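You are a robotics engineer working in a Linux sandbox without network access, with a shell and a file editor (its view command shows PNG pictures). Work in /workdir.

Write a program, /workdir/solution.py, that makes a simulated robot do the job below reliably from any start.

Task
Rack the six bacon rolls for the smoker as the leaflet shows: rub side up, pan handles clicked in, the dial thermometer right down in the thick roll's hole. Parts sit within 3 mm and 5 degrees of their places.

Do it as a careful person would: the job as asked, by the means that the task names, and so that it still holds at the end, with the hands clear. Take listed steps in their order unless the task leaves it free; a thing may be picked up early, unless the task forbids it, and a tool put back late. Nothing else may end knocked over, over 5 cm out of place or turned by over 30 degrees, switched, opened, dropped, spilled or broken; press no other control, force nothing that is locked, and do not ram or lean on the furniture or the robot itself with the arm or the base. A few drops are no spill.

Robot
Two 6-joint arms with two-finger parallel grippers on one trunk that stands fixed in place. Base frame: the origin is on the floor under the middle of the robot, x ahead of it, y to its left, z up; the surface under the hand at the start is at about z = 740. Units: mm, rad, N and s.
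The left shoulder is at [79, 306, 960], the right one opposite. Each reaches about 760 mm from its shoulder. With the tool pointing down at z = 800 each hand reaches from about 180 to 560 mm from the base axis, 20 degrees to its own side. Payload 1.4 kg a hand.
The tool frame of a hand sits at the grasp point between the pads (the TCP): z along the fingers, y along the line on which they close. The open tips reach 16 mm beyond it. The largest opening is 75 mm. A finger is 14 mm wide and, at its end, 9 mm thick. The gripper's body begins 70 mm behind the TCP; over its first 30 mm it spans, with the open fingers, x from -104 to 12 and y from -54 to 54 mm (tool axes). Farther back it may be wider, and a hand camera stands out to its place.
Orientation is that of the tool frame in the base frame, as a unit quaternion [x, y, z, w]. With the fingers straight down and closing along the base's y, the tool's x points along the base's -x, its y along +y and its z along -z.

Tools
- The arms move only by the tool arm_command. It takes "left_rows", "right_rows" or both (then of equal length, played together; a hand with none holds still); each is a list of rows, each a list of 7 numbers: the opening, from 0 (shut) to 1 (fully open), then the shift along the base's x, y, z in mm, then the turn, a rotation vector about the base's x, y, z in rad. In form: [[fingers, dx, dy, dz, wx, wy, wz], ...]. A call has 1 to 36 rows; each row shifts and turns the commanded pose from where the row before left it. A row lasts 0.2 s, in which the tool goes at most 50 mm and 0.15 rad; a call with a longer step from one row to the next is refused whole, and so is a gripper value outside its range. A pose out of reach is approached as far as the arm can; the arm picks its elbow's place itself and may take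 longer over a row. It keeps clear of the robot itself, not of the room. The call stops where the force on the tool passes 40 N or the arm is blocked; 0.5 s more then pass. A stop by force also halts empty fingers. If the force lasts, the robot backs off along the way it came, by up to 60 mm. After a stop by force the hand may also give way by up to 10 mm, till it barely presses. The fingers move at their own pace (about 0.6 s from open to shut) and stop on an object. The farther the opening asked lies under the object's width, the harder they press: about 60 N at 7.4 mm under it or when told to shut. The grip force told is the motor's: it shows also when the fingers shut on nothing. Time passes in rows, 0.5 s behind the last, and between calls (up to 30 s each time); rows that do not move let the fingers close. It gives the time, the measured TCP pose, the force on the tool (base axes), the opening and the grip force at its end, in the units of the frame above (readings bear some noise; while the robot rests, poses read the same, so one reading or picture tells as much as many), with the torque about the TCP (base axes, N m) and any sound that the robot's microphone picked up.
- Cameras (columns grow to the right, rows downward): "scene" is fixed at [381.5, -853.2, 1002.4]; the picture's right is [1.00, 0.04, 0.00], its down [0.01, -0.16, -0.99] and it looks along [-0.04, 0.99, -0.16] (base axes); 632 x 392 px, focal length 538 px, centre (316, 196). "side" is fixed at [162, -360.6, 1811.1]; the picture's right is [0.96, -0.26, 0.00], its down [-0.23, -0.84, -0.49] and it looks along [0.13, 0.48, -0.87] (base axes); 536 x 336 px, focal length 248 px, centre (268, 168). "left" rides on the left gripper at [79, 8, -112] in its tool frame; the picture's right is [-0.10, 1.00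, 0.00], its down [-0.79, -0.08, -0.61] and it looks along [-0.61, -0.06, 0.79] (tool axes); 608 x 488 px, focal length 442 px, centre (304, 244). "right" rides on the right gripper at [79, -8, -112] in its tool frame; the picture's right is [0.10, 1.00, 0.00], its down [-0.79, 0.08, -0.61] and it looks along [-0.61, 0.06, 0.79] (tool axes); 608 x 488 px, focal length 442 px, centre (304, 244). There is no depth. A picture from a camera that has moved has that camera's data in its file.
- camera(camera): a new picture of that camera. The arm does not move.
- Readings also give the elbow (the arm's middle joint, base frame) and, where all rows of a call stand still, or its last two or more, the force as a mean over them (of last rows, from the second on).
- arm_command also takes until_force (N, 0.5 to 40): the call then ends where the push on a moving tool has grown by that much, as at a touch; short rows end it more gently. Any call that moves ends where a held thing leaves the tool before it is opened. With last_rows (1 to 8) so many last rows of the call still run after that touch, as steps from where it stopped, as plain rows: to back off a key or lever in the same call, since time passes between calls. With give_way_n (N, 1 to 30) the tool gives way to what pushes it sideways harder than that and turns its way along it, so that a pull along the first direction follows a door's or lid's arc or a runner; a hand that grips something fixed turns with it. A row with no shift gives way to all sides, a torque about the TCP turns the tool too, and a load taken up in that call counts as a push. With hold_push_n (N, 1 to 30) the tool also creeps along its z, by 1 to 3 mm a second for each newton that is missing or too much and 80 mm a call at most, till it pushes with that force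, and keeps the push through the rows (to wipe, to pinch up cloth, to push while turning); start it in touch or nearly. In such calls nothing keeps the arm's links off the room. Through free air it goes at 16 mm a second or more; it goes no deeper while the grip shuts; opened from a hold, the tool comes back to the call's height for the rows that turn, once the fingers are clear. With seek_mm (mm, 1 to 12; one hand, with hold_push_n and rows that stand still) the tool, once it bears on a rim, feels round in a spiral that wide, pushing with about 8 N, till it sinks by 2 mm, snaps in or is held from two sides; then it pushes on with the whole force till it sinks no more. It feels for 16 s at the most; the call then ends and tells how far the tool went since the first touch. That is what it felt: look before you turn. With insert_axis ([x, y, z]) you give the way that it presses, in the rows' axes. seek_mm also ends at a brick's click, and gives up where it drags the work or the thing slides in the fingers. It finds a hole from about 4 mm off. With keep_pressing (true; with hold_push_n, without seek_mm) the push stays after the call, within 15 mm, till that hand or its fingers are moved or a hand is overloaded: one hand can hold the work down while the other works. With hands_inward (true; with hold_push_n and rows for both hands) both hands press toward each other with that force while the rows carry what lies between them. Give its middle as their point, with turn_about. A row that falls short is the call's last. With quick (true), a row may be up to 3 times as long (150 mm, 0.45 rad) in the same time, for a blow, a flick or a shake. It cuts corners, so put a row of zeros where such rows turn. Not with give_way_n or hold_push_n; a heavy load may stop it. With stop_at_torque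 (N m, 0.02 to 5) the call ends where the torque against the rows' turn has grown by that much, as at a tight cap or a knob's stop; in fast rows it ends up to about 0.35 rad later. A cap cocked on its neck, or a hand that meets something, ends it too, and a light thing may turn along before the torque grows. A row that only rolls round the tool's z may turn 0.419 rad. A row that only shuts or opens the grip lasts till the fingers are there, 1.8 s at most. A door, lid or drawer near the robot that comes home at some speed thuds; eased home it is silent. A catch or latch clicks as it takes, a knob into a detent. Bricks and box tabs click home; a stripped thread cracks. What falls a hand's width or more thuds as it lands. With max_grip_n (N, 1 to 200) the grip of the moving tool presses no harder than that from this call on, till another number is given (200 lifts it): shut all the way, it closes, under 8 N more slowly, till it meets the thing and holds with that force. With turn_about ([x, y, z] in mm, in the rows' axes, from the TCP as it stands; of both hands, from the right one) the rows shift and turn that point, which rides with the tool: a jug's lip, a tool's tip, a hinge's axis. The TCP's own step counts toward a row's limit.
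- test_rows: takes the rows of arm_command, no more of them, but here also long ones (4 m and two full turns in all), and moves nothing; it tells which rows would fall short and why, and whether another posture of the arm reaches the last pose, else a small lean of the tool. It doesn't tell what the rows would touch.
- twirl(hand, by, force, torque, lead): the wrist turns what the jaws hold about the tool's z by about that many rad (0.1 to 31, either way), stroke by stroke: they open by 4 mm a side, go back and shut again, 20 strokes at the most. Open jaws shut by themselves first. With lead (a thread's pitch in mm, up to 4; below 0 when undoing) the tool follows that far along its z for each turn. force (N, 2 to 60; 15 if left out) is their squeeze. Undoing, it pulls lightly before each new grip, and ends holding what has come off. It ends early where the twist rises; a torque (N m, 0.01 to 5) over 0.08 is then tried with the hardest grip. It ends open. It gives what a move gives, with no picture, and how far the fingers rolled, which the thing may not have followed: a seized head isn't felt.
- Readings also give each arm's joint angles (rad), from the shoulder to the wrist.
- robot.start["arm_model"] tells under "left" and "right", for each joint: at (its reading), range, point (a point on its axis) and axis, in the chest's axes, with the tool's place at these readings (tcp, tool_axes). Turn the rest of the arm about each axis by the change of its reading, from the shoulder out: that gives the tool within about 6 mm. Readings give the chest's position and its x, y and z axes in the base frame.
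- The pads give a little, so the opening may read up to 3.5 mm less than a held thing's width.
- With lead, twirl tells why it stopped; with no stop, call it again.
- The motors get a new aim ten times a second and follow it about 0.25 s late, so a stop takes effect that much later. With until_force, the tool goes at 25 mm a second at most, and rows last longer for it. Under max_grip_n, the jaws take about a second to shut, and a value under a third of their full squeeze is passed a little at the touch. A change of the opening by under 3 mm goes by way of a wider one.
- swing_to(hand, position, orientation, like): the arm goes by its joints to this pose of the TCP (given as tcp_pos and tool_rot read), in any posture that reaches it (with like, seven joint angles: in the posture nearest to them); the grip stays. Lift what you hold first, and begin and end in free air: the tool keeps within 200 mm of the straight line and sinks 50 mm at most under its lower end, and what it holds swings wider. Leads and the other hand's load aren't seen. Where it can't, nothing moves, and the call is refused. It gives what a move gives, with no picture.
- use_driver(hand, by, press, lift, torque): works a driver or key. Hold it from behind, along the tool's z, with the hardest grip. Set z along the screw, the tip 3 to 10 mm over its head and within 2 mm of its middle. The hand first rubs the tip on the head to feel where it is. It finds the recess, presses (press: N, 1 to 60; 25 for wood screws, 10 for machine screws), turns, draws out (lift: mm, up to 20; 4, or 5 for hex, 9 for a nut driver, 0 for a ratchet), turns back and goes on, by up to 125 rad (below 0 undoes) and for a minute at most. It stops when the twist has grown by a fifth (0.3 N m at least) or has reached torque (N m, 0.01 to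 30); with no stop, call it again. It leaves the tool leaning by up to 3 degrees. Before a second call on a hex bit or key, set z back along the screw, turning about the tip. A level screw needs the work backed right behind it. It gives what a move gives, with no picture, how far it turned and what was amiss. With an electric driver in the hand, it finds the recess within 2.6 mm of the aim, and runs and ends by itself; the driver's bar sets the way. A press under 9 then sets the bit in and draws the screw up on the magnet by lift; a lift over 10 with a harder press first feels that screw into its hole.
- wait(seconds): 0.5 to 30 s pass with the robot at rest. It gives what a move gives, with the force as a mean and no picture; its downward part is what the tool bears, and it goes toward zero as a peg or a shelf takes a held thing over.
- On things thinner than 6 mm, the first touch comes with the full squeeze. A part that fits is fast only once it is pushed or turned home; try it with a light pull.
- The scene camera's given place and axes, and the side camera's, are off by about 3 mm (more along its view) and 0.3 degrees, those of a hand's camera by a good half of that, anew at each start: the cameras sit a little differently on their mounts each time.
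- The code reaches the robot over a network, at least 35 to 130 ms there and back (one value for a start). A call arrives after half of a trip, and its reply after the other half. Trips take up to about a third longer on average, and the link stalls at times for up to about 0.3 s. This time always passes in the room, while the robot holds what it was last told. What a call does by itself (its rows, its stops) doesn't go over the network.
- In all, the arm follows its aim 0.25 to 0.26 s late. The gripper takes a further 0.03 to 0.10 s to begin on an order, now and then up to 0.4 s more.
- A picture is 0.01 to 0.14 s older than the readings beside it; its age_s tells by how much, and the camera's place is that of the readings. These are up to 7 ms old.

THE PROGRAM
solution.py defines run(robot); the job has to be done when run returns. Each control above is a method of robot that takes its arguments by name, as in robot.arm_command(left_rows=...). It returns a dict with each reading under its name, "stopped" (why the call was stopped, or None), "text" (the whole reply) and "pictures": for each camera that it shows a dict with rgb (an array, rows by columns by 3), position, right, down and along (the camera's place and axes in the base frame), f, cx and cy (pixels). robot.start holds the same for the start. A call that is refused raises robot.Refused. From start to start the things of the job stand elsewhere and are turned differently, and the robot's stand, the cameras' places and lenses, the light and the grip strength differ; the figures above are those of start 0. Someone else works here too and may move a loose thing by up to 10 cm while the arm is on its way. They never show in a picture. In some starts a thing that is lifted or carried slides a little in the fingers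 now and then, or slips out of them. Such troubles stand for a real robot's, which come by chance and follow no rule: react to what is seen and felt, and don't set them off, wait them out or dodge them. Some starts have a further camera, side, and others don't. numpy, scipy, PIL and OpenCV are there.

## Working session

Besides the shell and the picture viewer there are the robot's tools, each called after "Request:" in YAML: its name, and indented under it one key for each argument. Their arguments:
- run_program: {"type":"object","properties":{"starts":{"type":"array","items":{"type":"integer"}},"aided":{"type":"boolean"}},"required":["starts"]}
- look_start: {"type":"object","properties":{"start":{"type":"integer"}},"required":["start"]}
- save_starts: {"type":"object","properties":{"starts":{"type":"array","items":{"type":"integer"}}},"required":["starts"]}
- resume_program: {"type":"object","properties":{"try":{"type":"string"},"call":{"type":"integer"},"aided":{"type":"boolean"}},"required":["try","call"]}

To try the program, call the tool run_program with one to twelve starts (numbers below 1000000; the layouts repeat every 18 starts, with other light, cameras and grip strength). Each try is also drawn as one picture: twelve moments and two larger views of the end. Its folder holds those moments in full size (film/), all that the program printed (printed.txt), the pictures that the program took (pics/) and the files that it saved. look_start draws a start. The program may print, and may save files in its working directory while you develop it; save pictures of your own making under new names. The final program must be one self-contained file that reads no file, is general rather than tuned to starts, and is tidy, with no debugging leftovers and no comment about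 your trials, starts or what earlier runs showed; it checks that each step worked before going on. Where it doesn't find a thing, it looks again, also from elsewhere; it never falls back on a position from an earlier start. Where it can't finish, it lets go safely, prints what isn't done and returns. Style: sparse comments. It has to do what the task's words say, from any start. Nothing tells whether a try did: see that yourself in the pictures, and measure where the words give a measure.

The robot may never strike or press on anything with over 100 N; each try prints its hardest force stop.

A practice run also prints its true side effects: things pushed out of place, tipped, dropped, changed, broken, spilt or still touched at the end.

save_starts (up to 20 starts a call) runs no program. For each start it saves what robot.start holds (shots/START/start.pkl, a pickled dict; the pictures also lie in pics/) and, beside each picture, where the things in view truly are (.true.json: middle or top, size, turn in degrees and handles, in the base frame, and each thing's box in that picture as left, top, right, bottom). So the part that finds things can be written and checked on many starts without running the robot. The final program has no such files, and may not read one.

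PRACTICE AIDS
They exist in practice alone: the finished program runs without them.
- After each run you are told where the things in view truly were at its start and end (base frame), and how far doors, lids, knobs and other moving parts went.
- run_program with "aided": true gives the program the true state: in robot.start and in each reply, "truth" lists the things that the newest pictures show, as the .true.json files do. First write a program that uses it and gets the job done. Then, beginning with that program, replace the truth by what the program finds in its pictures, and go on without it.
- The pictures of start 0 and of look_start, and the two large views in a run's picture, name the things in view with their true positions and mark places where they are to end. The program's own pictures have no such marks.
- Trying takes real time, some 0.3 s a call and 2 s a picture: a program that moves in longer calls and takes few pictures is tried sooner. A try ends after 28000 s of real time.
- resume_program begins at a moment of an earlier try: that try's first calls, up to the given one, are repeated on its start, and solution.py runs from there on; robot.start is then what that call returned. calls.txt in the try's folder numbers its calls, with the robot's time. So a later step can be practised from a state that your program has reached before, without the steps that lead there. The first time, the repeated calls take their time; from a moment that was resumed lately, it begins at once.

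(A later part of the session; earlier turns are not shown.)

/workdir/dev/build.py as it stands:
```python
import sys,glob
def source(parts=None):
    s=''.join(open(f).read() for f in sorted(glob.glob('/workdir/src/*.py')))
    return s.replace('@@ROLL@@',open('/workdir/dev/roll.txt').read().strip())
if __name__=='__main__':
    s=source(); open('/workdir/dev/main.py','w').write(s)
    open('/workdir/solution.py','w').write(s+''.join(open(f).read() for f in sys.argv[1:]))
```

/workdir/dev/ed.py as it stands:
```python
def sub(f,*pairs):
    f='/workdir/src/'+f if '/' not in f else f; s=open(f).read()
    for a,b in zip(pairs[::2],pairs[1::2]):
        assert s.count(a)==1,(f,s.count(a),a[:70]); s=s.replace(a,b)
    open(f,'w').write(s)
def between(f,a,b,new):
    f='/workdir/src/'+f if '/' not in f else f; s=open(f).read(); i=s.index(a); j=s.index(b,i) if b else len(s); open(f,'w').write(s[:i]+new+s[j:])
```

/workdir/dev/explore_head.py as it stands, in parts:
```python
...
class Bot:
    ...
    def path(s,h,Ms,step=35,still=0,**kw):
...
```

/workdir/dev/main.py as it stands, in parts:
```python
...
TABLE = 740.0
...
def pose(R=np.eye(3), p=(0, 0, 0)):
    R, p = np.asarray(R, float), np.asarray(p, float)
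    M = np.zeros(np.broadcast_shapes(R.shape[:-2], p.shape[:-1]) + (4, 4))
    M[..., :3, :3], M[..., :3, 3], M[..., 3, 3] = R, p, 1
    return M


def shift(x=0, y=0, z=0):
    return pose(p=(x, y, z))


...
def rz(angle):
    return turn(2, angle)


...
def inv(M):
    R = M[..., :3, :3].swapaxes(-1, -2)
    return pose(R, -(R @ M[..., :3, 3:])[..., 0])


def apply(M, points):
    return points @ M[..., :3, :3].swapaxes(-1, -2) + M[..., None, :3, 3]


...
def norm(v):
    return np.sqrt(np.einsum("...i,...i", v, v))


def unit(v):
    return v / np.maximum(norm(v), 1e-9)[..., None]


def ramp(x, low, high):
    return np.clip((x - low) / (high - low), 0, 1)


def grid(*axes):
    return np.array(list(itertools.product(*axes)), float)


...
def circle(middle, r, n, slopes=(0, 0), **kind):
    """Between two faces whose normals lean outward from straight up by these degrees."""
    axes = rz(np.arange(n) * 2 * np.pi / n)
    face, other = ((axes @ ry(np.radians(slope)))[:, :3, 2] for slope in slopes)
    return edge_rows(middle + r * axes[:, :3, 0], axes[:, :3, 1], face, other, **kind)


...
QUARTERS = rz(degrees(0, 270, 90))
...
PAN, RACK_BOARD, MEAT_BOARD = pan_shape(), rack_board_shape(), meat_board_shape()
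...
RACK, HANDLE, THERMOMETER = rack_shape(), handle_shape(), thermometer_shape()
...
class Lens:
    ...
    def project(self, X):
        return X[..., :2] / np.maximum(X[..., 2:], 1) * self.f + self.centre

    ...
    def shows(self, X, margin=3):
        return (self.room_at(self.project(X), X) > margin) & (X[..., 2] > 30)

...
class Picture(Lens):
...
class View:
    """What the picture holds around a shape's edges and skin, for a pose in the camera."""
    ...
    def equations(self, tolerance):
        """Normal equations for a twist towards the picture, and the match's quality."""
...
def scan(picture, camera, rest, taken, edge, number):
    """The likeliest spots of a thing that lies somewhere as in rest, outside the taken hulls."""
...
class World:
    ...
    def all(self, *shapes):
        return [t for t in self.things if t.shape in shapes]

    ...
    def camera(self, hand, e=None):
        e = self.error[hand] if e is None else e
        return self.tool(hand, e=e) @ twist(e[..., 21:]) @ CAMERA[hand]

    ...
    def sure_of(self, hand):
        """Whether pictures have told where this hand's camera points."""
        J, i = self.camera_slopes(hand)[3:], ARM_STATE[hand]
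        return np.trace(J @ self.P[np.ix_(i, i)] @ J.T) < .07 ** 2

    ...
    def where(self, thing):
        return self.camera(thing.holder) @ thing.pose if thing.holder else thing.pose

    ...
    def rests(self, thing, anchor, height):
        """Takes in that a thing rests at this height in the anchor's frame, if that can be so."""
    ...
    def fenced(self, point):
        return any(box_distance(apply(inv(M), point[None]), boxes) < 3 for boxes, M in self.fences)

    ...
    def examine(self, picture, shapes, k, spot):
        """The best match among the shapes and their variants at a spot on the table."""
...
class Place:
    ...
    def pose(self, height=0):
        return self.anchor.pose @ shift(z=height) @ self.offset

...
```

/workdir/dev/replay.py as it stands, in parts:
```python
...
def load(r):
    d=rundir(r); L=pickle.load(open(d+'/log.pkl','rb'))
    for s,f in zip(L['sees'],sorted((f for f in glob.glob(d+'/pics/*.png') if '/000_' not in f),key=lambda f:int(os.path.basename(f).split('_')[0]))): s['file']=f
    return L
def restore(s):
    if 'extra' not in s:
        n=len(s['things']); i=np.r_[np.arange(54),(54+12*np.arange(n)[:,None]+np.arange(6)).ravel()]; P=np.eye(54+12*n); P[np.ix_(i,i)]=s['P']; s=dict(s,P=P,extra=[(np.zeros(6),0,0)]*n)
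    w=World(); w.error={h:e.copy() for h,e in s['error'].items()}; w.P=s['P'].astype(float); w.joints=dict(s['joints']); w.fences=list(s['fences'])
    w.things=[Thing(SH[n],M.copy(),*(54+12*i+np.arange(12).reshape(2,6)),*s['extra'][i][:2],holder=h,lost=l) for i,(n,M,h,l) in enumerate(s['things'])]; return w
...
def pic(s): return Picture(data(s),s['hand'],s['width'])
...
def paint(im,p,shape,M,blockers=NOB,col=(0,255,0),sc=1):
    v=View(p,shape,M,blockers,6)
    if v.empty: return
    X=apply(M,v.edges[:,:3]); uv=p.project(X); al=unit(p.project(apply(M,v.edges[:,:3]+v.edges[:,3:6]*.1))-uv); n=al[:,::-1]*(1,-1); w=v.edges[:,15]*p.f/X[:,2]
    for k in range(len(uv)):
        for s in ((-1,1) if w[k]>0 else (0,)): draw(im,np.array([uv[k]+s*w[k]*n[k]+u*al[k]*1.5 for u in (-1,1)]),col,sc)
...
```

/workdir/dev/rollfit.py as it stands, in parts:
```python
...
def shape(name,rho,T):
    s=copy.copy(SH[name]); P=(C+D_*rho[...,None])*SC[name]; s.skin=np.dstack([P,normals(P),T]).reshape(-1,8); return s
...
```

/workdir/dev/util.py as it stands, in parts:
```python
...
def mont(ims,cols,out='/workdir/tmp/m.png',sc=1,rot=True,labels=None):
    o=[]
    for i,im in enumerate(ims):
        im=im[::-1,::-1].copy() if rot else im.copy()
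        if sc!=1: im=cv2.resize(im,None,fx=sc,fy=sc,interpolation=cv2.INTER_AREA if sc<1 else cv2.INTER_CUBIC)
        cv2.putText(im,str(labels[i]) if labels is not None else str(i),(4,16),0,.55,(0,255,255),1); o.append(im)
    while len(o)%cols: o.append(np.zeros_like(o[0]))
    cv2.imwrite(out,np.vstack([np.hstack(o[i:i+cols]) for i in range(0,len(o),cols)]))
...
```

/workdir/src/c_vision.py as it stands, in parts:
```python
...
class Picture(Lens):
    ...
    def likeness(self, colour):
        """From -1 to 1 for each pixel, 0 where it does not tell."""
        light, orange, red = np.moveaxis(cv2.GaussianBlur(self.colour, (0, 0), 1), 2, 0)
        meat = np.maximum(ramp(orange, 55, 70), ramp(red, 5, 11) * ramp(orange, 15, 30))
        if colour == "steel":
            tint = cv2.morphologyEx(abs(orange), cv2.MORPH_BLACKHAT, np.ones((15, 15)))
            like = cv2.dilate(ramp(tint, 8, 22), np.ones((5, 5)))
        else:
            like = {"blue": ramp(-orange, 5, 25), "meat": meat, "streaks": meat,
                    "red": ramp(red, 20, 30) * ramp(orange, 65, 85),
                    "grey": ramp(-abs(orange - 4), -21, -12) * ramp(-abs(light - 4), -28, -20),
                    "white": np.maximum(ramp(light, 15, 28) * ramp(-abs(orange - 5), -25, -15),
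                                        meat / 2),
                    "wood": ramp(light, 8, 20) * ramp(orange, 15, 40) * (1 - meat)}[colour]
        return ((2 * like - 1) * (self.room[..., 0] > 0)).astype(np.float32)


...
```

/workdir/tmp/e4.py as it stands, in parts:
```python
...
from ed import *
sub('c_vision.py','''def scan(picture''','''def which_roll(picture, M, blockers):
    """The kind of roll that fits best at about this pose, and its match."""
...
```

View /workdir/tmp/m.png

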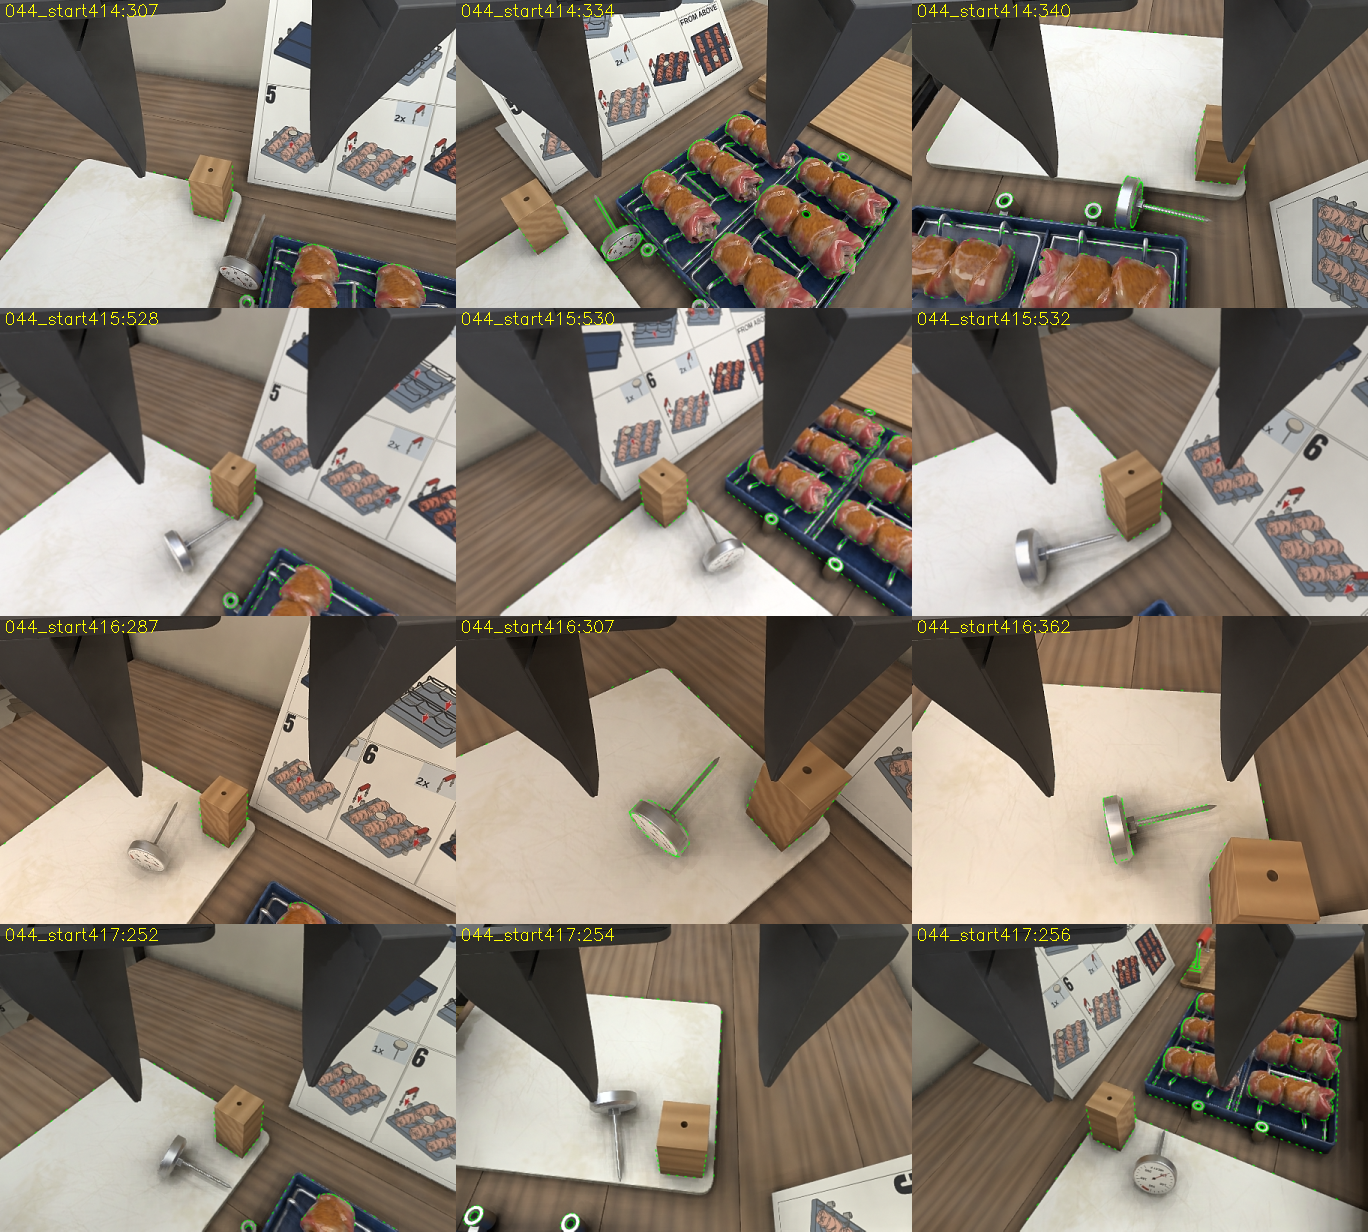

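```bash
cd /workdir && cat > tmp/t81.py <<'E'
import sys,re; sys.path.insert(0,'dev')
from replay import *
D=[]
runs=[os.path.basename(d) for d in sorted(glob.glob('runs/*')) if os.path.exists(d+'/log.pkl')]
for run in runs:
    st=int(run.split('start')[1]); 
    if not (run.startswith('044') or st%18==15 and int(run[:3])>=30): continue
    try: L=load(run)
    except Exception as e: continue
    k=0; last=None
    for s in L['sees']:
        tr=[u for u in (s['truth'] or []) if 'therm' in u['name']]
        if not tr or 'file' not in s or 'extra' not in s['post']: continue
        u=tr[0]
        if u['tilt']<50 or u['centre'][2]>790: continue
        w=restore(s['post'])
        if any(t.holder for t in w.things): continue
        if not w.all(PAN) or not w.sure_of(s['hand']): continue
        p=pic(s); c=np.array(u['centre'])+(0,0,0)
        X=apply(inv(w.camera(s['hand'])),c+grid((-25,25),(-25,25),[0]))
        if not p.shows(X).all() or X[0,2]>600 or X[0,2]<170: continue
        D.append(dict(run=run,s=s,u=u)); k+=1
    print(run,k)
pickle.dump(D,open('tmp/lying.pkl','wb')); print(len(D))
E
python tmp/t81.py; cat dev/tail.py | head -60
```

```text
032_start105 0
041_start303 15
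043_start411 7
044_start412 28
044_start413 28
044_start414 22
044_start415 14
044_start416 12
044_start417 7
133


# ================================================================ development only
import pickle, time, traceback
np.set_printoptions(precision=1, suppress=True, linewidth=200)
NAMES = {'pan': 'blue drip pan', 'rack': 'wire cradle rack', 'slim roll': 'slim bacon roll', 'thick roll': 'thick bacon roll', 'thermometer': 'dial meat thermometer', 'handle': 'red pan handle', 'rack board': 'rack board', 'meat board': 'white meat board'}
MID = {'pan': 15, 'rack': 13.5, 'thermometer': -40.5, 'handle': -31, 'rack board': 18, 'meat board': 40}
LOG = dict(calls=[], sees=[]); MATCHES = []
def note(*a): print(*a, file=open('notes.txt', 'a'))
def snapshot(w):
    return dict(error={h: e.copy() for h, e in w.error.items()}, P=w.P.astype('f4'), joints=dict(w.joints), fences=list(w.fences), things=[(t.shape.name, t.pose.copy(), t.holder, t.lost) for t in w.things], extra=[(t.bias, t.eye, t.width) for t in w.things])
def short(t, w): return f"{t.shape.name.replace(' roll','').replace(' board','B').replace('mometer','')}{w.all(t.shape).index(t) if t.shape.count > 1 else ''}"
class Tap:
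    def __init__(s, robot): s.r = robot; s.n = 0; s.start = robot.start; s.Refused = robot.Refused; s.truth = None
    def __getattr__(s, name):
        def call(**kw):
            r = getattr(s.r, name)(**kw); s.n += 1
            if name == 'camera': s.truth = r.get('truth'); s.data = r['pictures'][kw['camera']]
            else:
                LOG['calls'].append((s.n, name, kw, {k: v for k, v in r.items() if k not in ('pictures', 'truth')}))
                ex = [l for l in r['text'].split('\n') if not l.startswith(('left_', 'right_', 'chest', 'time', 'left joints', 'right joints', 'stops so far'))]
                h = 'left' if 'left_rows' in kw else 'right'
                if ex: note(f'   #{s.n}', ' | '.join(ex)[:260], 'F', r[h + '_ft_force'])
            return r
        return call
_match = match
def match(picture, shape, guess, *a):
    m = _match(picture, shape, guess, *a); MATCHES.append((shape.name, guess, m and (m.pose, m.quality, m.share))); return m
_see = Hands.see
def see(self, hand, *wanted, **k):
    w = self.world; pre = snapshot(w); MATCHES.clear(); t0 = time.process_time(); seen = _see(self, hand, *wanted, **k); tap = self.robot
    LOG['sees'].append(dict(n=tap.n, hand=hand, mount=self.mount[hand], pre=pre, post=snapshot(w), width=self.width(hand), truth=tap.truth, matches=list(MATCHES), wanted=[[s.name for s in ss] for ss in wanted], data={k: v for k, v in tap.data.items() if k != 'rgb'}))
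    out = []; pan = w.all(PAN); tp = [t for t in tap.truth or [] if t['name'] == NAMES['pan']]
    if tp: tap.pan = shift(*tp[0]['centre'][:2], TABLE) @ rz(np.radians(tp[0]['yaw'] + 90))
    for t, ok in seen.items():
        M = inv(w.camera(hand)) @ w.where(t); ms = [m[2] for m in MATCHES if m[0] == t.shape.name and m[2] and norm(m[2][0][:3, 3] - M[:3, 3]) < 30]
        s = short(t, w) + ('' if ok else '!!') + (f' {max(m[1] for m in ms):.2f}/{ms[-1][2]:.1f}' + '*' * min(len(ms) - 1, 2) if ms else '')
        tr = [u for u in tap.truth or [] if u['name'] == NAMES[t.shape.name]]
        if tr and pan and 'pan' in tap.__dict__ and t.shape is not PAN:
            G = tap.pan @ inv(pan[0].pose)
            if G[0, 0] < 0: G = tap.pan @ rz(np.pi) @ inv(pan[0].pose)
            W = G @ w.where(t) @ shift(z=MID.get(t.shape.name, 0)); u = min(tr, key=lambda u: norm(u['centre'] - W[:3, 3])); e = W[:3, 3] - u['centre']
            per = 180 if t.shape.name in ('rack', 'handle') else 360
            ey = 0 if t.shape is THERMOMETER else (np.degrees(np.arctan2(W[1, 0], W[0, 0])) - u['yaw'] - 90 + per / 2) % per - per / 2
            et = np.degrees(np.arccos(min(W[2, 2], 1))) - u['tilt']
            if abs(e).max() > 1.3 or abs(ey) > 1.5 or abs(et) > 2.5 or t.holder: s += f' ({e[0]:.1f},{e[1]:.1f},{e[2]:.1f};{ey:.0f},{et:.0f})'
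        out.append(s)
    note(f' #{tap.n} {hand[0]} {time.process_time() - t0:.1f}s', ', '.join(out)); return seen
Hands.see = see
def vd(M): v = untwist(M); return np.r_[v[:3], np.degrees(v[3:])]
def traced(name, say):
    f = getattr(Job, name)
    def g(self, *a, **k):
        note(name.upper(), say(self, *a, **k)); return f(self, *a, **k)
    setattr(Job, name, g)
traced('work_on', lambda s, slot, *a: slot.name)
traced('locate', lambda s, t: short(t, s.world))
traced('inspect', lambda s, step: step[0].name)
traced('back_off', lambda s: '')
traced('pick', lambda s, t, h, g, w: f'{short(t, s.world)} {h} w={w:.0f} at {t.pose[:3, 3]} z={(t.pose @ g)[:3, 2].round(2).tolist()} y={(t.pose @ g)[:3, 1].round(2).tolist()}')
```

```bash
cd /workdir && cat > tmp/t82.py <<'E'
import sys,re; sys.path.insert(0,'dev')
from replay import *
D=pickle.load(open('tmp/lying.pkl','rb'))
def setup(d):
    s=d['s']; w=restore(s['post']); p=pic(s); w.edge=w.all(PAN)[0].pose[0,3]-215
    for t in w.all(THERMOMETER): t.lost=True; t.holder=None
    return w,p,s
def one(i):
    d=D[i]; w,p,s=setup(d); c=np.array(d['u']['centre']); t0=time.process_time()
    rest=THERMOMETER.rests[1]
    hits=[M for M in scan(p,w.camera(s['hand']),rest,w.taken(THERMOMETER) if hasattr(w,'taken') else [],w.edge,6) if not w.fenced(M[:3,3]+(0,0,TABLE+30))]
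    ranks=[k for k,M in enumerate(hits) if norm(M[:2,3]-c[:2])<55]
    res=None
    if FULL:
      for k in ranks[:2]:
        b=w.examine(p,(THERMOMETER,),1,hits[k])
        if b:
            W=w.camera(s['hand'])@b[3].pose@shift(z=-40.5); res=(k,round(norm(W[:3,3]-c)),round(b[3].quality,2)); break
    return i,d['run'],s['n'],ranks,res,round(time.process_time()-t0,1)
FULL=os.environ.get('FULL')
if __name__=='__main__':
    from multiprocessing import Pool
    R=Pool(2).map(one,range(len(D)))
    from collections import defaultdict
    g=defaultdict(list)
    for r in R: g[r[1]].append(r)
    for k,v in g.items(): print(k,' '.join(f"{r[2]}:{r[3][0] if r[3] else '-'}"+('' if not FULL else ('x' if not r[4] else '+' if r[4][1]<16 else '?')) for r in v))
    print('rank<3',np.mean([bool(r[3]) and r[3][0]<3 for r in R]),'found',np.mean([bool(r[4]) and r[4][1]<16 and r[4][0]<3 for r in R]),'time',np.mean([r[5] for r in R]))
    pickle.dump(R,open('tmp/t82.pkl','wb'))
E
time FULL=1 OMP_NUM_THREADS=1 python tmp/t82.py
```

```text
041_start303 9:0x 15:0+ 17:0x 23:0x 27:0x 31:0x 33:0+ 35:0x 38:0x 151:0+ 159:0x 173:-x 185:0x 215:0x 229:-x
043_start411 9:0x 21:0+ 23:0+ 26:2+ 62:5x 185:0+ 215:0x
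044_start412 447:3x 449:4x 451:0x 453:-x 461:1x 463:2x 465:1x 467:0x 475:2x 477:0x 479:1x 522:0+ 526:0x 528:1x 544:4x 548:1x 550:1x 552:1x 558:3x 576:2x 582:0+ 584:1x 586:0+ 588:0x 605:2x 655:0x 657:0+ 659:0x
044_start413 232:0x 234:0x 236:0x 244:0x 250:0x 259:0+ 313:0+ 315:0+ 317:-x 319:3+ 323:0x 371:0+ 373:3x 375:-x 377:0+ 379:4x 382:-x 389:0+ 391:3+ 393:0+ 401:1x 403:0+ 405:3x 408:-x 419:0+ 421:5+ 423:-x 443:0x
044_start414 253:0? 255:1x 257:0x 259:0x 261:1? 263:0x 307:0? 309:0+ 311:1x 314:0x 316:0x 325:0x 334:1x 336:0x 338:1x 340:0x 348:1x 356:0x 359:5x 366:4x 378:0x 394:1x
044_start415 305:-x 309:0x 319:-x 357:0x 528:0x 530:-x 532:0x 534:-x 546:-x 568:0x 574:0x 582:0x 593:-x 625:1x
044_start416 287:-x 291:2x 307:-x 309:-x 311:0x 328:1x 354:-x 360:2+ 362:0x 364:1x 366:1x 382:3x
044_start417 252:0x 254:0x 256:-x 262:-x 277:-x 284:-x 288:0x
rank<3 0.7293233082706767 found 0.16541353383458646 time 0.8578947368421054
real	1m3.818s
user	2m0.268s
sys	0m2.887s
```

```bash
cd /workdir && cat > tmp/t83.py <<'E'
import sys,re; sys.path.insert(0,'dev'); sys.path.insert(0,'tmp')
from t82 import *
import t82
REC=[]
_m=main.match
def m2(p,shape,g,S,b,ls):
    f=_m(p,shape,g,S,b,ls); REC.append((f,b)); return f
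main.match=m2
def two(i):
    d=D[i]; w,p,s=setup(d); c=np.array(d['u']['centre'])
    hits=[M for M in scan(p,w.camera(s['hand']),THERMOMETER.rests[1],[],w.edge,6) if norm(M[:2,3]-c[:2])<55]
    if not hits: return None
    REC.clear(); w.examine(p,(THERMOMETER,),1,hits[0])
    fs=[(f,b) for f,b in REC if f]
    if not fs: return None
    f,b=max(fs,key=lambda f:f[0].quality); W=w.camera(s['hand'])@f.pose; v=View(p,THERMOMETER,f.pose,b,9); v.equations(1)
    bes=np.mean([0 if u.empty else u.equations(1)[2] for u in [View(p,THERMOMETER,pose(p=way*8/v.scale)@f.pose,b,9) for way in (rz(.6)@QUARTERS)[:,:3,0]]])
    return f"{d['run'][4:]}:{s['n']} err={norm((W@shift(z=-40.5))[:3,3]-c):.0f} q={f.quality:.2f} sh={f.share:.1f} proof={v.proof:.2f} bes={bes:.2f} face={unit(inv(f.pose)[:3,3])[2]:.2f} tell={int(f.telling)} hit={norm(hits[0][:2,3]-W[:2,3]):.0f}"
if __name__=='__main__':
    from multiprocessing import Pool
    for r in Pool(2).map(two,range(0,len(D),2)):
        if r: print(r)
E
OMP_NUM_THREADS=1 python tmp/t83.py
```

```text
start303:9 err=16 q=0.67 sh=1.0 proof=0.70 bes=0.41 face=-0.71 tell=0 hit=10
start303:17 err=13 q=0.77 sh=0.7 proof=0.43 bes=0.42 face=-0.70 tell=0 hit=13
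start303:27 err=10 q=0.75 sh=0.6 proof=0.40 bes=0.55 face=-0.81 tell=0 hit=20
start303:33 err=4 q=0.81 sh=0.8 proof=0.60 bes=0.42 face=-0.70 tell=1 hit=16
start303:38 err=20 q=0.65 sh=0.5 proof=0.32 bes=0.35 face=-0.58 tell=0 hit=23
start303:159 err=73 q=0.82 sh=0.5 proof=0.48 bes=0.36 face=0.75 tell=1 hit=7
start303:185 err=74 q=0.35 sh=1.0 proof=0.17 bes=0.17 face=0.54 tell=0 hit=11
start411:21 err=4 q=0.84 sh=0.9 proof=0.68 bes=0.33 face=-0.69 tell=1 hit=22
start411:26 err=5 q=0.81 sh=1.0 proof=0.75 bes=0.37 face=-0.56 tell=1 hit=17
start411:185 err=4 q=0.79 sh=0.8 proof=0.52 bes=0.37 face=-0.79 tell=1 hit=15
start412:447 err=84 q=0.57 sh=0.9 proof=0.01 bes=0.16 face=-0.01 tell=0 hit=21
start412:451 err=27 q=0.62 sh=0.9 proof=0.08 bes=0.27 face=0.20 tell=0 hit=24
start412:461 err=38 q=0.41 sh=0.9 proof=0.37 bes=0.30 face=0.83 tell=0 hit=18
start412:465 err=10 q=0.35 sh=1.0 proof=0.30 bes=0.20 face=0.42 tell=0 hit=3
start412:475 err=11 q=0.48 sh=1.0 proof=0.41 bes=0.24 face=0.48 tell=0 hit=22
start412:479 err=62 q=0.31 sh=0.9 proof=0.36 bes=0.22 face=-0.48 tell=0 hit=18
start412:526 err=16 q=0.62 sh=0.9 proof=0.00 bes=0.49 face=-0.12 tell=0 hit=20
start412:544 err=36 q=0.60 sh=0.7 proof=0.27 bes=0.31 face=0.41 tell=0 hit=14
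start412:550 err=8 q=0.97 sh=1.0 proof=0.08 bes=0.43 face=0.18 tell=0 hit=18
start412:558 err=27 q=0.58 sh=0.8 proof=0.54 bes=0.39 face=0.52 tell=0 hit=11
start412:582 err=10 q=0.90 sh=1.0 proof=0.90 bes=0.45 face=0.54 tell=1 hit=20
start412:586 err=9 q=0.88 sh=1.0 proof=0.87 bes=0.40 face=0.59 tell=1 hit=27
start412:605 err=30 q=0.44 sh=1.0 proof=0.46 bes=0.29 face=-0.70 tell=0 hit=11
start412:657 err=9 q=0.68 sh=1.0 proof=0.63 bes=0.32 face=0.45 tell=1 hit=6
start413:232 err=18 q=0.67 sh=0.9 proof=0.49 bes=0.24 face=-0.44 tell=0 hit=20
start413:236 err=16 q=0.41 sh=1.0 proof=0.33 bes=0.16 face=-0.51 tell=0 hit=14
start413:250 err=12 q=0.69 sh=1.0 proof=0.44 bes=0.21 face=-0.36 tell=0 hit=20
start413:313 err=12 q=0.70 sh=1.0 proof=0.62 bes=0.28 face=-0.52 tell=1 hit=16
start413:323 err=10 q=0.65 sh=1.0 proof=0.58 bes=0.18 face=-0.53 tell=1 hit=15
start413:373 err=10 q=0.86 sh=0.5 proof=0.35 bes=0.27 face=-0.79 tell=0 hit=12
start413:377 err=6 q=0.87 sh=1.0 proof=0.85 bes=0.36 face=-0.73 tell=1 hit=9
start413:391 err=9 q=0.80 sh=1.0 proof=0.75 bes=0.35 face=-0.74 tell=1 hit=9
start413:401 err=36 q=0.70 sh=0.7 proof=0.01 bes=0.21 face=-0.07 tell=0 hit=21
start413:405 err=28 q=0.62 sh=1.0 proof=0.01 bes=0.20 face=-0.06 tell=0 hit=10
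start413:419 err=9 q=0.89 sh=1.0 proof=0.86 bes=0.30 face=-0.63 tell=1 hit=2
start414:253 err=29 q=0.88 sh=0.8 proof=0.67 bes=0.32 face=0.48 tell=1 hit=24
start414:257 err=27 q=0.84 sh=0.9 proof=0.01 bes=0.31 face=0.02 tell=0 hit=28
start414:261 err=33 q=0.76 sh=0.8 proof=0.49 bes=0.27 face=0.55 tell=1 hit=22
start414:307 err=21 q=0.96 sh=1.0 proof=0.50 bes=0.41 face=0.31 tell=1 hit=10
start414:311 err=20 q=0.95 sh=1.0 proof=0.11 bes=0.49 face=-0.18 tell=0 hit=38
start414:316 err=50 q=0.55 sh=0.8 proof=0.50 bes=0.34 face=-0.48 tell=0 hit=7
start414:334 err=13 q=0.59 sh=0.9 proof=0.07 bes=0.37 face=0.18 tell=0 hit=21
start414:338 err=38 q=0.49 sh=1.0 proof=0.56 bes=0.34 face=0.47 tell=0 hit=12
start414:348 err=50 q=0.62 sh=0.8 proof=0.43 bes=0.40 face=0.71 tell=0 hit=8
start414:359 err=49 q=0.65 sh=0.5 proof=0.04 bes=0.30 face=0.19 tell=0 hit=29
start414:378 err=30 q=0.58 sh=0.9 proof=0.57 bes=0.47 face=0.89 tell=0 hit=23
start415:528 err=10 q=0.55 sh=1.0 proof=0.02 bes=0.20 face=-0.16 tell=0 hit=16
start415:532 err=10 q=0.73 sh=1.0 proof=0.32 bes=0.23 face=-0.28 tell=0 hit=20
start415:574 err=16 q=0.74 sh=0.7 proof=0.13 bes=0.32 face=0.25 tell=0 hit=21
start416:311 err=60 q=0.46 sh=0.8 proof=0.00 bes=0.16 face=0.02 tell=0 hit=13
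start416:362 err=5 q=0.86 sh=1.0 proof=0.01 bes=0.29 face=-0.05 tell=0 hit=19
start416:366 err=12 q=0.78 sh=0.8 proof=0.24 bes=0.30 face=0.29 tell=0 hit=18
start417:252 err=2 q=0.53 sh=0.9 proof=0.28 bes=0.27 face=-0.38 tell=0 hit=18
start417:288 err=21 q=0.77 sh=1.0 proof=0.01 bes=0.20 face=0.04 tell=0 hit=29
```

```bash
cd /workdir && cat > tmp/t84.py <<'E'
import sys,re; sys.path.insert(0,'dev'); sys.path.insert(0,'tmp')
from t82 import *
_l=Picture.likeness
def mk(kind,a,b,k):
    def likeness(self,colour):
        if colour!='grey': return _l(self,colour)
        light, orange, red = np.moveaxis(cv2.GaussianBlur(self.colour, (0, 0), 1), 2, 0)
        plain=ramp(-abs(orange - 4), -21, -12); mid=ramp(-abs(light - 4), -28, -20)
        bh=cv2.morphologyEx(np.where(self.room[...,0]>0,light,-40).astype('f4'),cv2.MORPH_BLACKHAT,np.ones((k,k)))
        th=cv2.morphologyEx(light,cv2.MORPH_TOPHAT,np.ones((k,k)))
        if kind==0: like=plain*mid
        if kind==1: like=plain*np.maximum(mid,ramp(bh,a,b)*(light>-25))
        if kind==2: like=plain*ramp(np.maximum(bh,th),a,b)*(light>-25)
        if kind==3: like=plain*np.maximum(mid,ramp(np.maximum(bh,th),a,b)*(light>-25))
        return ((2 * like - 1) * (self.room[..., 0] > 0)).astype(np.float32)
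    return likeness
S=[setup(d) for d in D]
def ev(par):
    Picture.likeness=mk(*par[:4]); rest=THERMOMETER.rests[1]; R=[];E=[]
    for d,(w,p,s) in zip(D,S):
        c=np.array(d['u']['centre'])
        taken=[apply(w.where(t),t.shape.hull) for t in w.things if not t.lost and t.shape in (PAN,)] if par[4] else []
        hits=[M for M in scan(p,w.camera(s['hand']),rest,taken,w.edge,6) if not w.fenced(M[:3,3]+(0,0,TABLE+30))]
        r=[k for k,M in enumerate(hits) if norm(M[:2,3]-c[:2])<50]; R.append(r[0] if r else 9)
    R=np.array(R); return par,(R<1).mean().round(2),(R<3).mean().round(2)
if __name__=='__main__':
    for par in [(0,0,1,9,0),(1,5,12,41,0),(1,5,12,71,0),(1,8,16,71,0),(2,5,12,41,0),(2,8,16,71,0),(2,12,20,71,0),(3,8,16,71,0),(3,12,20,71,0)]: print(ev(par),flush=True)
E
OMP_NUM_THREADS=1 python tmp/t84.py
```

```text
((0, 0, 1, 9, 0), np.float64(0.48), np.float64(0.71))
((1, 5, 12, 41, 0), np.float64(0.62), np.float64(0.82))
((1, 5, 12, 71, 0), np.float64(0.63), np.float64(0.83))
((1, 8, 16, 71, 0), np.float64(0.61), np.float64(0.83))
((2, 5, 12, 41, 0), np.float64(0.32), np.float64(0.7))
((2, 8, 16, 71, 0), np.float64(0.23), np.float64(0.56))
((2, 12, 20, 71, 0), np.float64(0.23), np.float64(0.59))
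((3, 8, 16, 71, 0), np.float64(0.27), np.float64(0.53))
((3, 12, 20, 71, 0), np.float64(0.27), np.float64(0.57))
```

```bash
cd /workdir && cp -r src tmp/src_044 && python - <<'E'
import sys; sys.path.insert(0,'dev')
from ed import *
sub('c_vision.py','''        else:
            like = {"blue"''','''        elif colour == "grey":
            shade = cv2.morphologyEx(light, cv2.MORPH_BLACKHAT, np.ones((51, 51)))
            like = (ramp(-abs(orange - 4), -21, -12) * ramp(light, -24, -16)
                    * np.maximum(ramp(-light, -32, -24), ramp(shade, 5, 12)))
        else:
            like = {"blue"''','''                    "grey": ramp(-abs(orange - 4), -21, -12) * ramp(-abs(light - 4), -28, -20),
''','')
E
cat > tmp/t85.py <<'E'
import sys,re; sys.path.insert(0,'dev'); sys.path.insert(0,'tmp')
from t82 import *
REC=[]
_m=main.match
def m2(p,shape,g,S,b,ls):
    f=_m(p,shape,g,S,b,ls); REC.append((f,b)); return f
main.match=m2
def stats(w,p,s,hit,k=1):
    REC.clear(); w.examine(p,(THERMOMETER,),k,hit); out=[]
    for f,b in REC:
        if f and f.quality>.6 and f.share>.6:
            W=w.camera(s['hand'])@f.pose; v=View(p,THERMOMETER,f.pose,b,9)
            if v.empty: continue
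            v.equations(1); face=unit(inv(f.pose)[:3,3])[2]
            bes=np.mean([0 if u.empty else u.equations(1)[2] for u in [View(p,THERMOMETER,pose(p=way*8/v.scale)@f.pose,b,9) for way in (rz(.6)@QUARTERS)[:,:3,0]]])
            out.append(dict(W=W,q=f.quality,sh=f.share,raw=v.proof/max(ramp(abs(face),.15,.45),.01),bes=bes,face=face,tell=f.telling))
    return out
def two(a):
    i,sig=a; THERMOMETER.rests[1].sigma=sig
    d=D[i]; w,p,s=setup(d); c=np.array(d['u']['centre'])
    hits=[M for M in scan(p,w.camera(s['hand']),THERMOMETER.rests[1],[],w.edge,6) if not w.fenced(M[:3,3]+(0,0,TABLE+30))][:3]
    hits=[M for M in hits if norm(M[:2,3]-c[:2])<50]
    if not hits: return None
    return max([o['q'] for o in stats(w,p,s,hits[0]) if norm((o['W']@shift(z=-40.5))[:3,3]-c)<30],default=0)
if __name__=='__main__':
    from multiprocessing import Pool
    for sig in [(7,7,6,.12,.12,.18),(11,11,6,.12,.12,.18),(11,11,4,.08,.08,.15),(14,14,5,.12,.12,.18)]:
        t0=time.time(); r=np.array([x for x in Pool(2).map(two,[(i,sig) for i in range(len(D))]) if x is not None]); print(sig,len(r),(r>.67).mean(),(r>.8).mean(),time.time()-t0,flush=True)
E
OMP_NUM_THREADS=1 python tmp/t85.py
```

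```text
(7, 7, 6, 0.12, 0.12, 0.18) 111 0.40540540540540543 0.24324324324324326 50.930716037750244
(11, 11, 6, 0.12, 0.12, 0.18) 111 0.5945945945945946 0.3333333333333333 63.87398362159729
(11, 11, 4, 0.08, 0.08, 0.15) 111 0.4774774774774775 0.2702702702702703 61.37963891029358
(14, 14, 5, 0.12, 0.12, 0.18) 111 0.5675675675675675 0.3333333333333333 65.73651599884033
```

```bash
cd /workdir && cat > tmp/t86.py <<'E'
import sys,re; sys.path.insert(0,'dev'); sys.path.insert(0,'tmp')
from t85 import *
THERMOMETER.rests[1].sigma=(11,11,6,.12,.12,.18)
def vis(i):
    d=D[i]; w,p,s=setup(d); c=np.array(d['u']['centre'])
    hits=[M for M in scan(p,w.camera(s['hand']),THERMOMETER.rests[1],[],w.edge,6) if not w.fenced(M[:3,3]+(0,0,TABLE+30))][:3]
    hits=[M for M in hits if norm(M[:2,3]-c[:2])<50]
    if not hits: return None
    st=stats(w,p,s,hits[0]); q=max([o['q'] for o in st if norm((o['W']@shift(z=-40.5))[:3,3]-c)<30],default=0)
    if q>.67: return None
    fs=[f for f,b in REC if f]; 
    if not fs: return None
    f=max(fs,key=lambda f:f.quality)
    im=cv2.imread(s['file']); paint(im,p,THERMOMETER,f.pose); uv=p.project(apply(inv(w.camera(s['hand'])),hits[0][None,:3,3]+(0,0,TABLE+26)))[0].astype(int)
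    cv2.circle(im,tuple(uv.tolist()),3,(0,0,255),-1)
    im=cv2.copyMakeBorder(im,110,110,110,110,cv2.BORDER_CONSTANT); return im[uv[1]:uv[1]+220,uv[0]:uv[0]+220],f"{d['run'][-3:]}:{s['n']} {f.quality:.2f}"
if __name__=='__main__':
    from multiprocessing import Pool
    R=[r for r in Pool(2).map(vis,range(len(D))) if r][:35]
    mont([r[0] for r in R],7,sc=1,labels=[r[1] for r in R])
E
OMP_NUM_THREADS=1 python tmp/t86.py && echo ok
```

```text
ok
```

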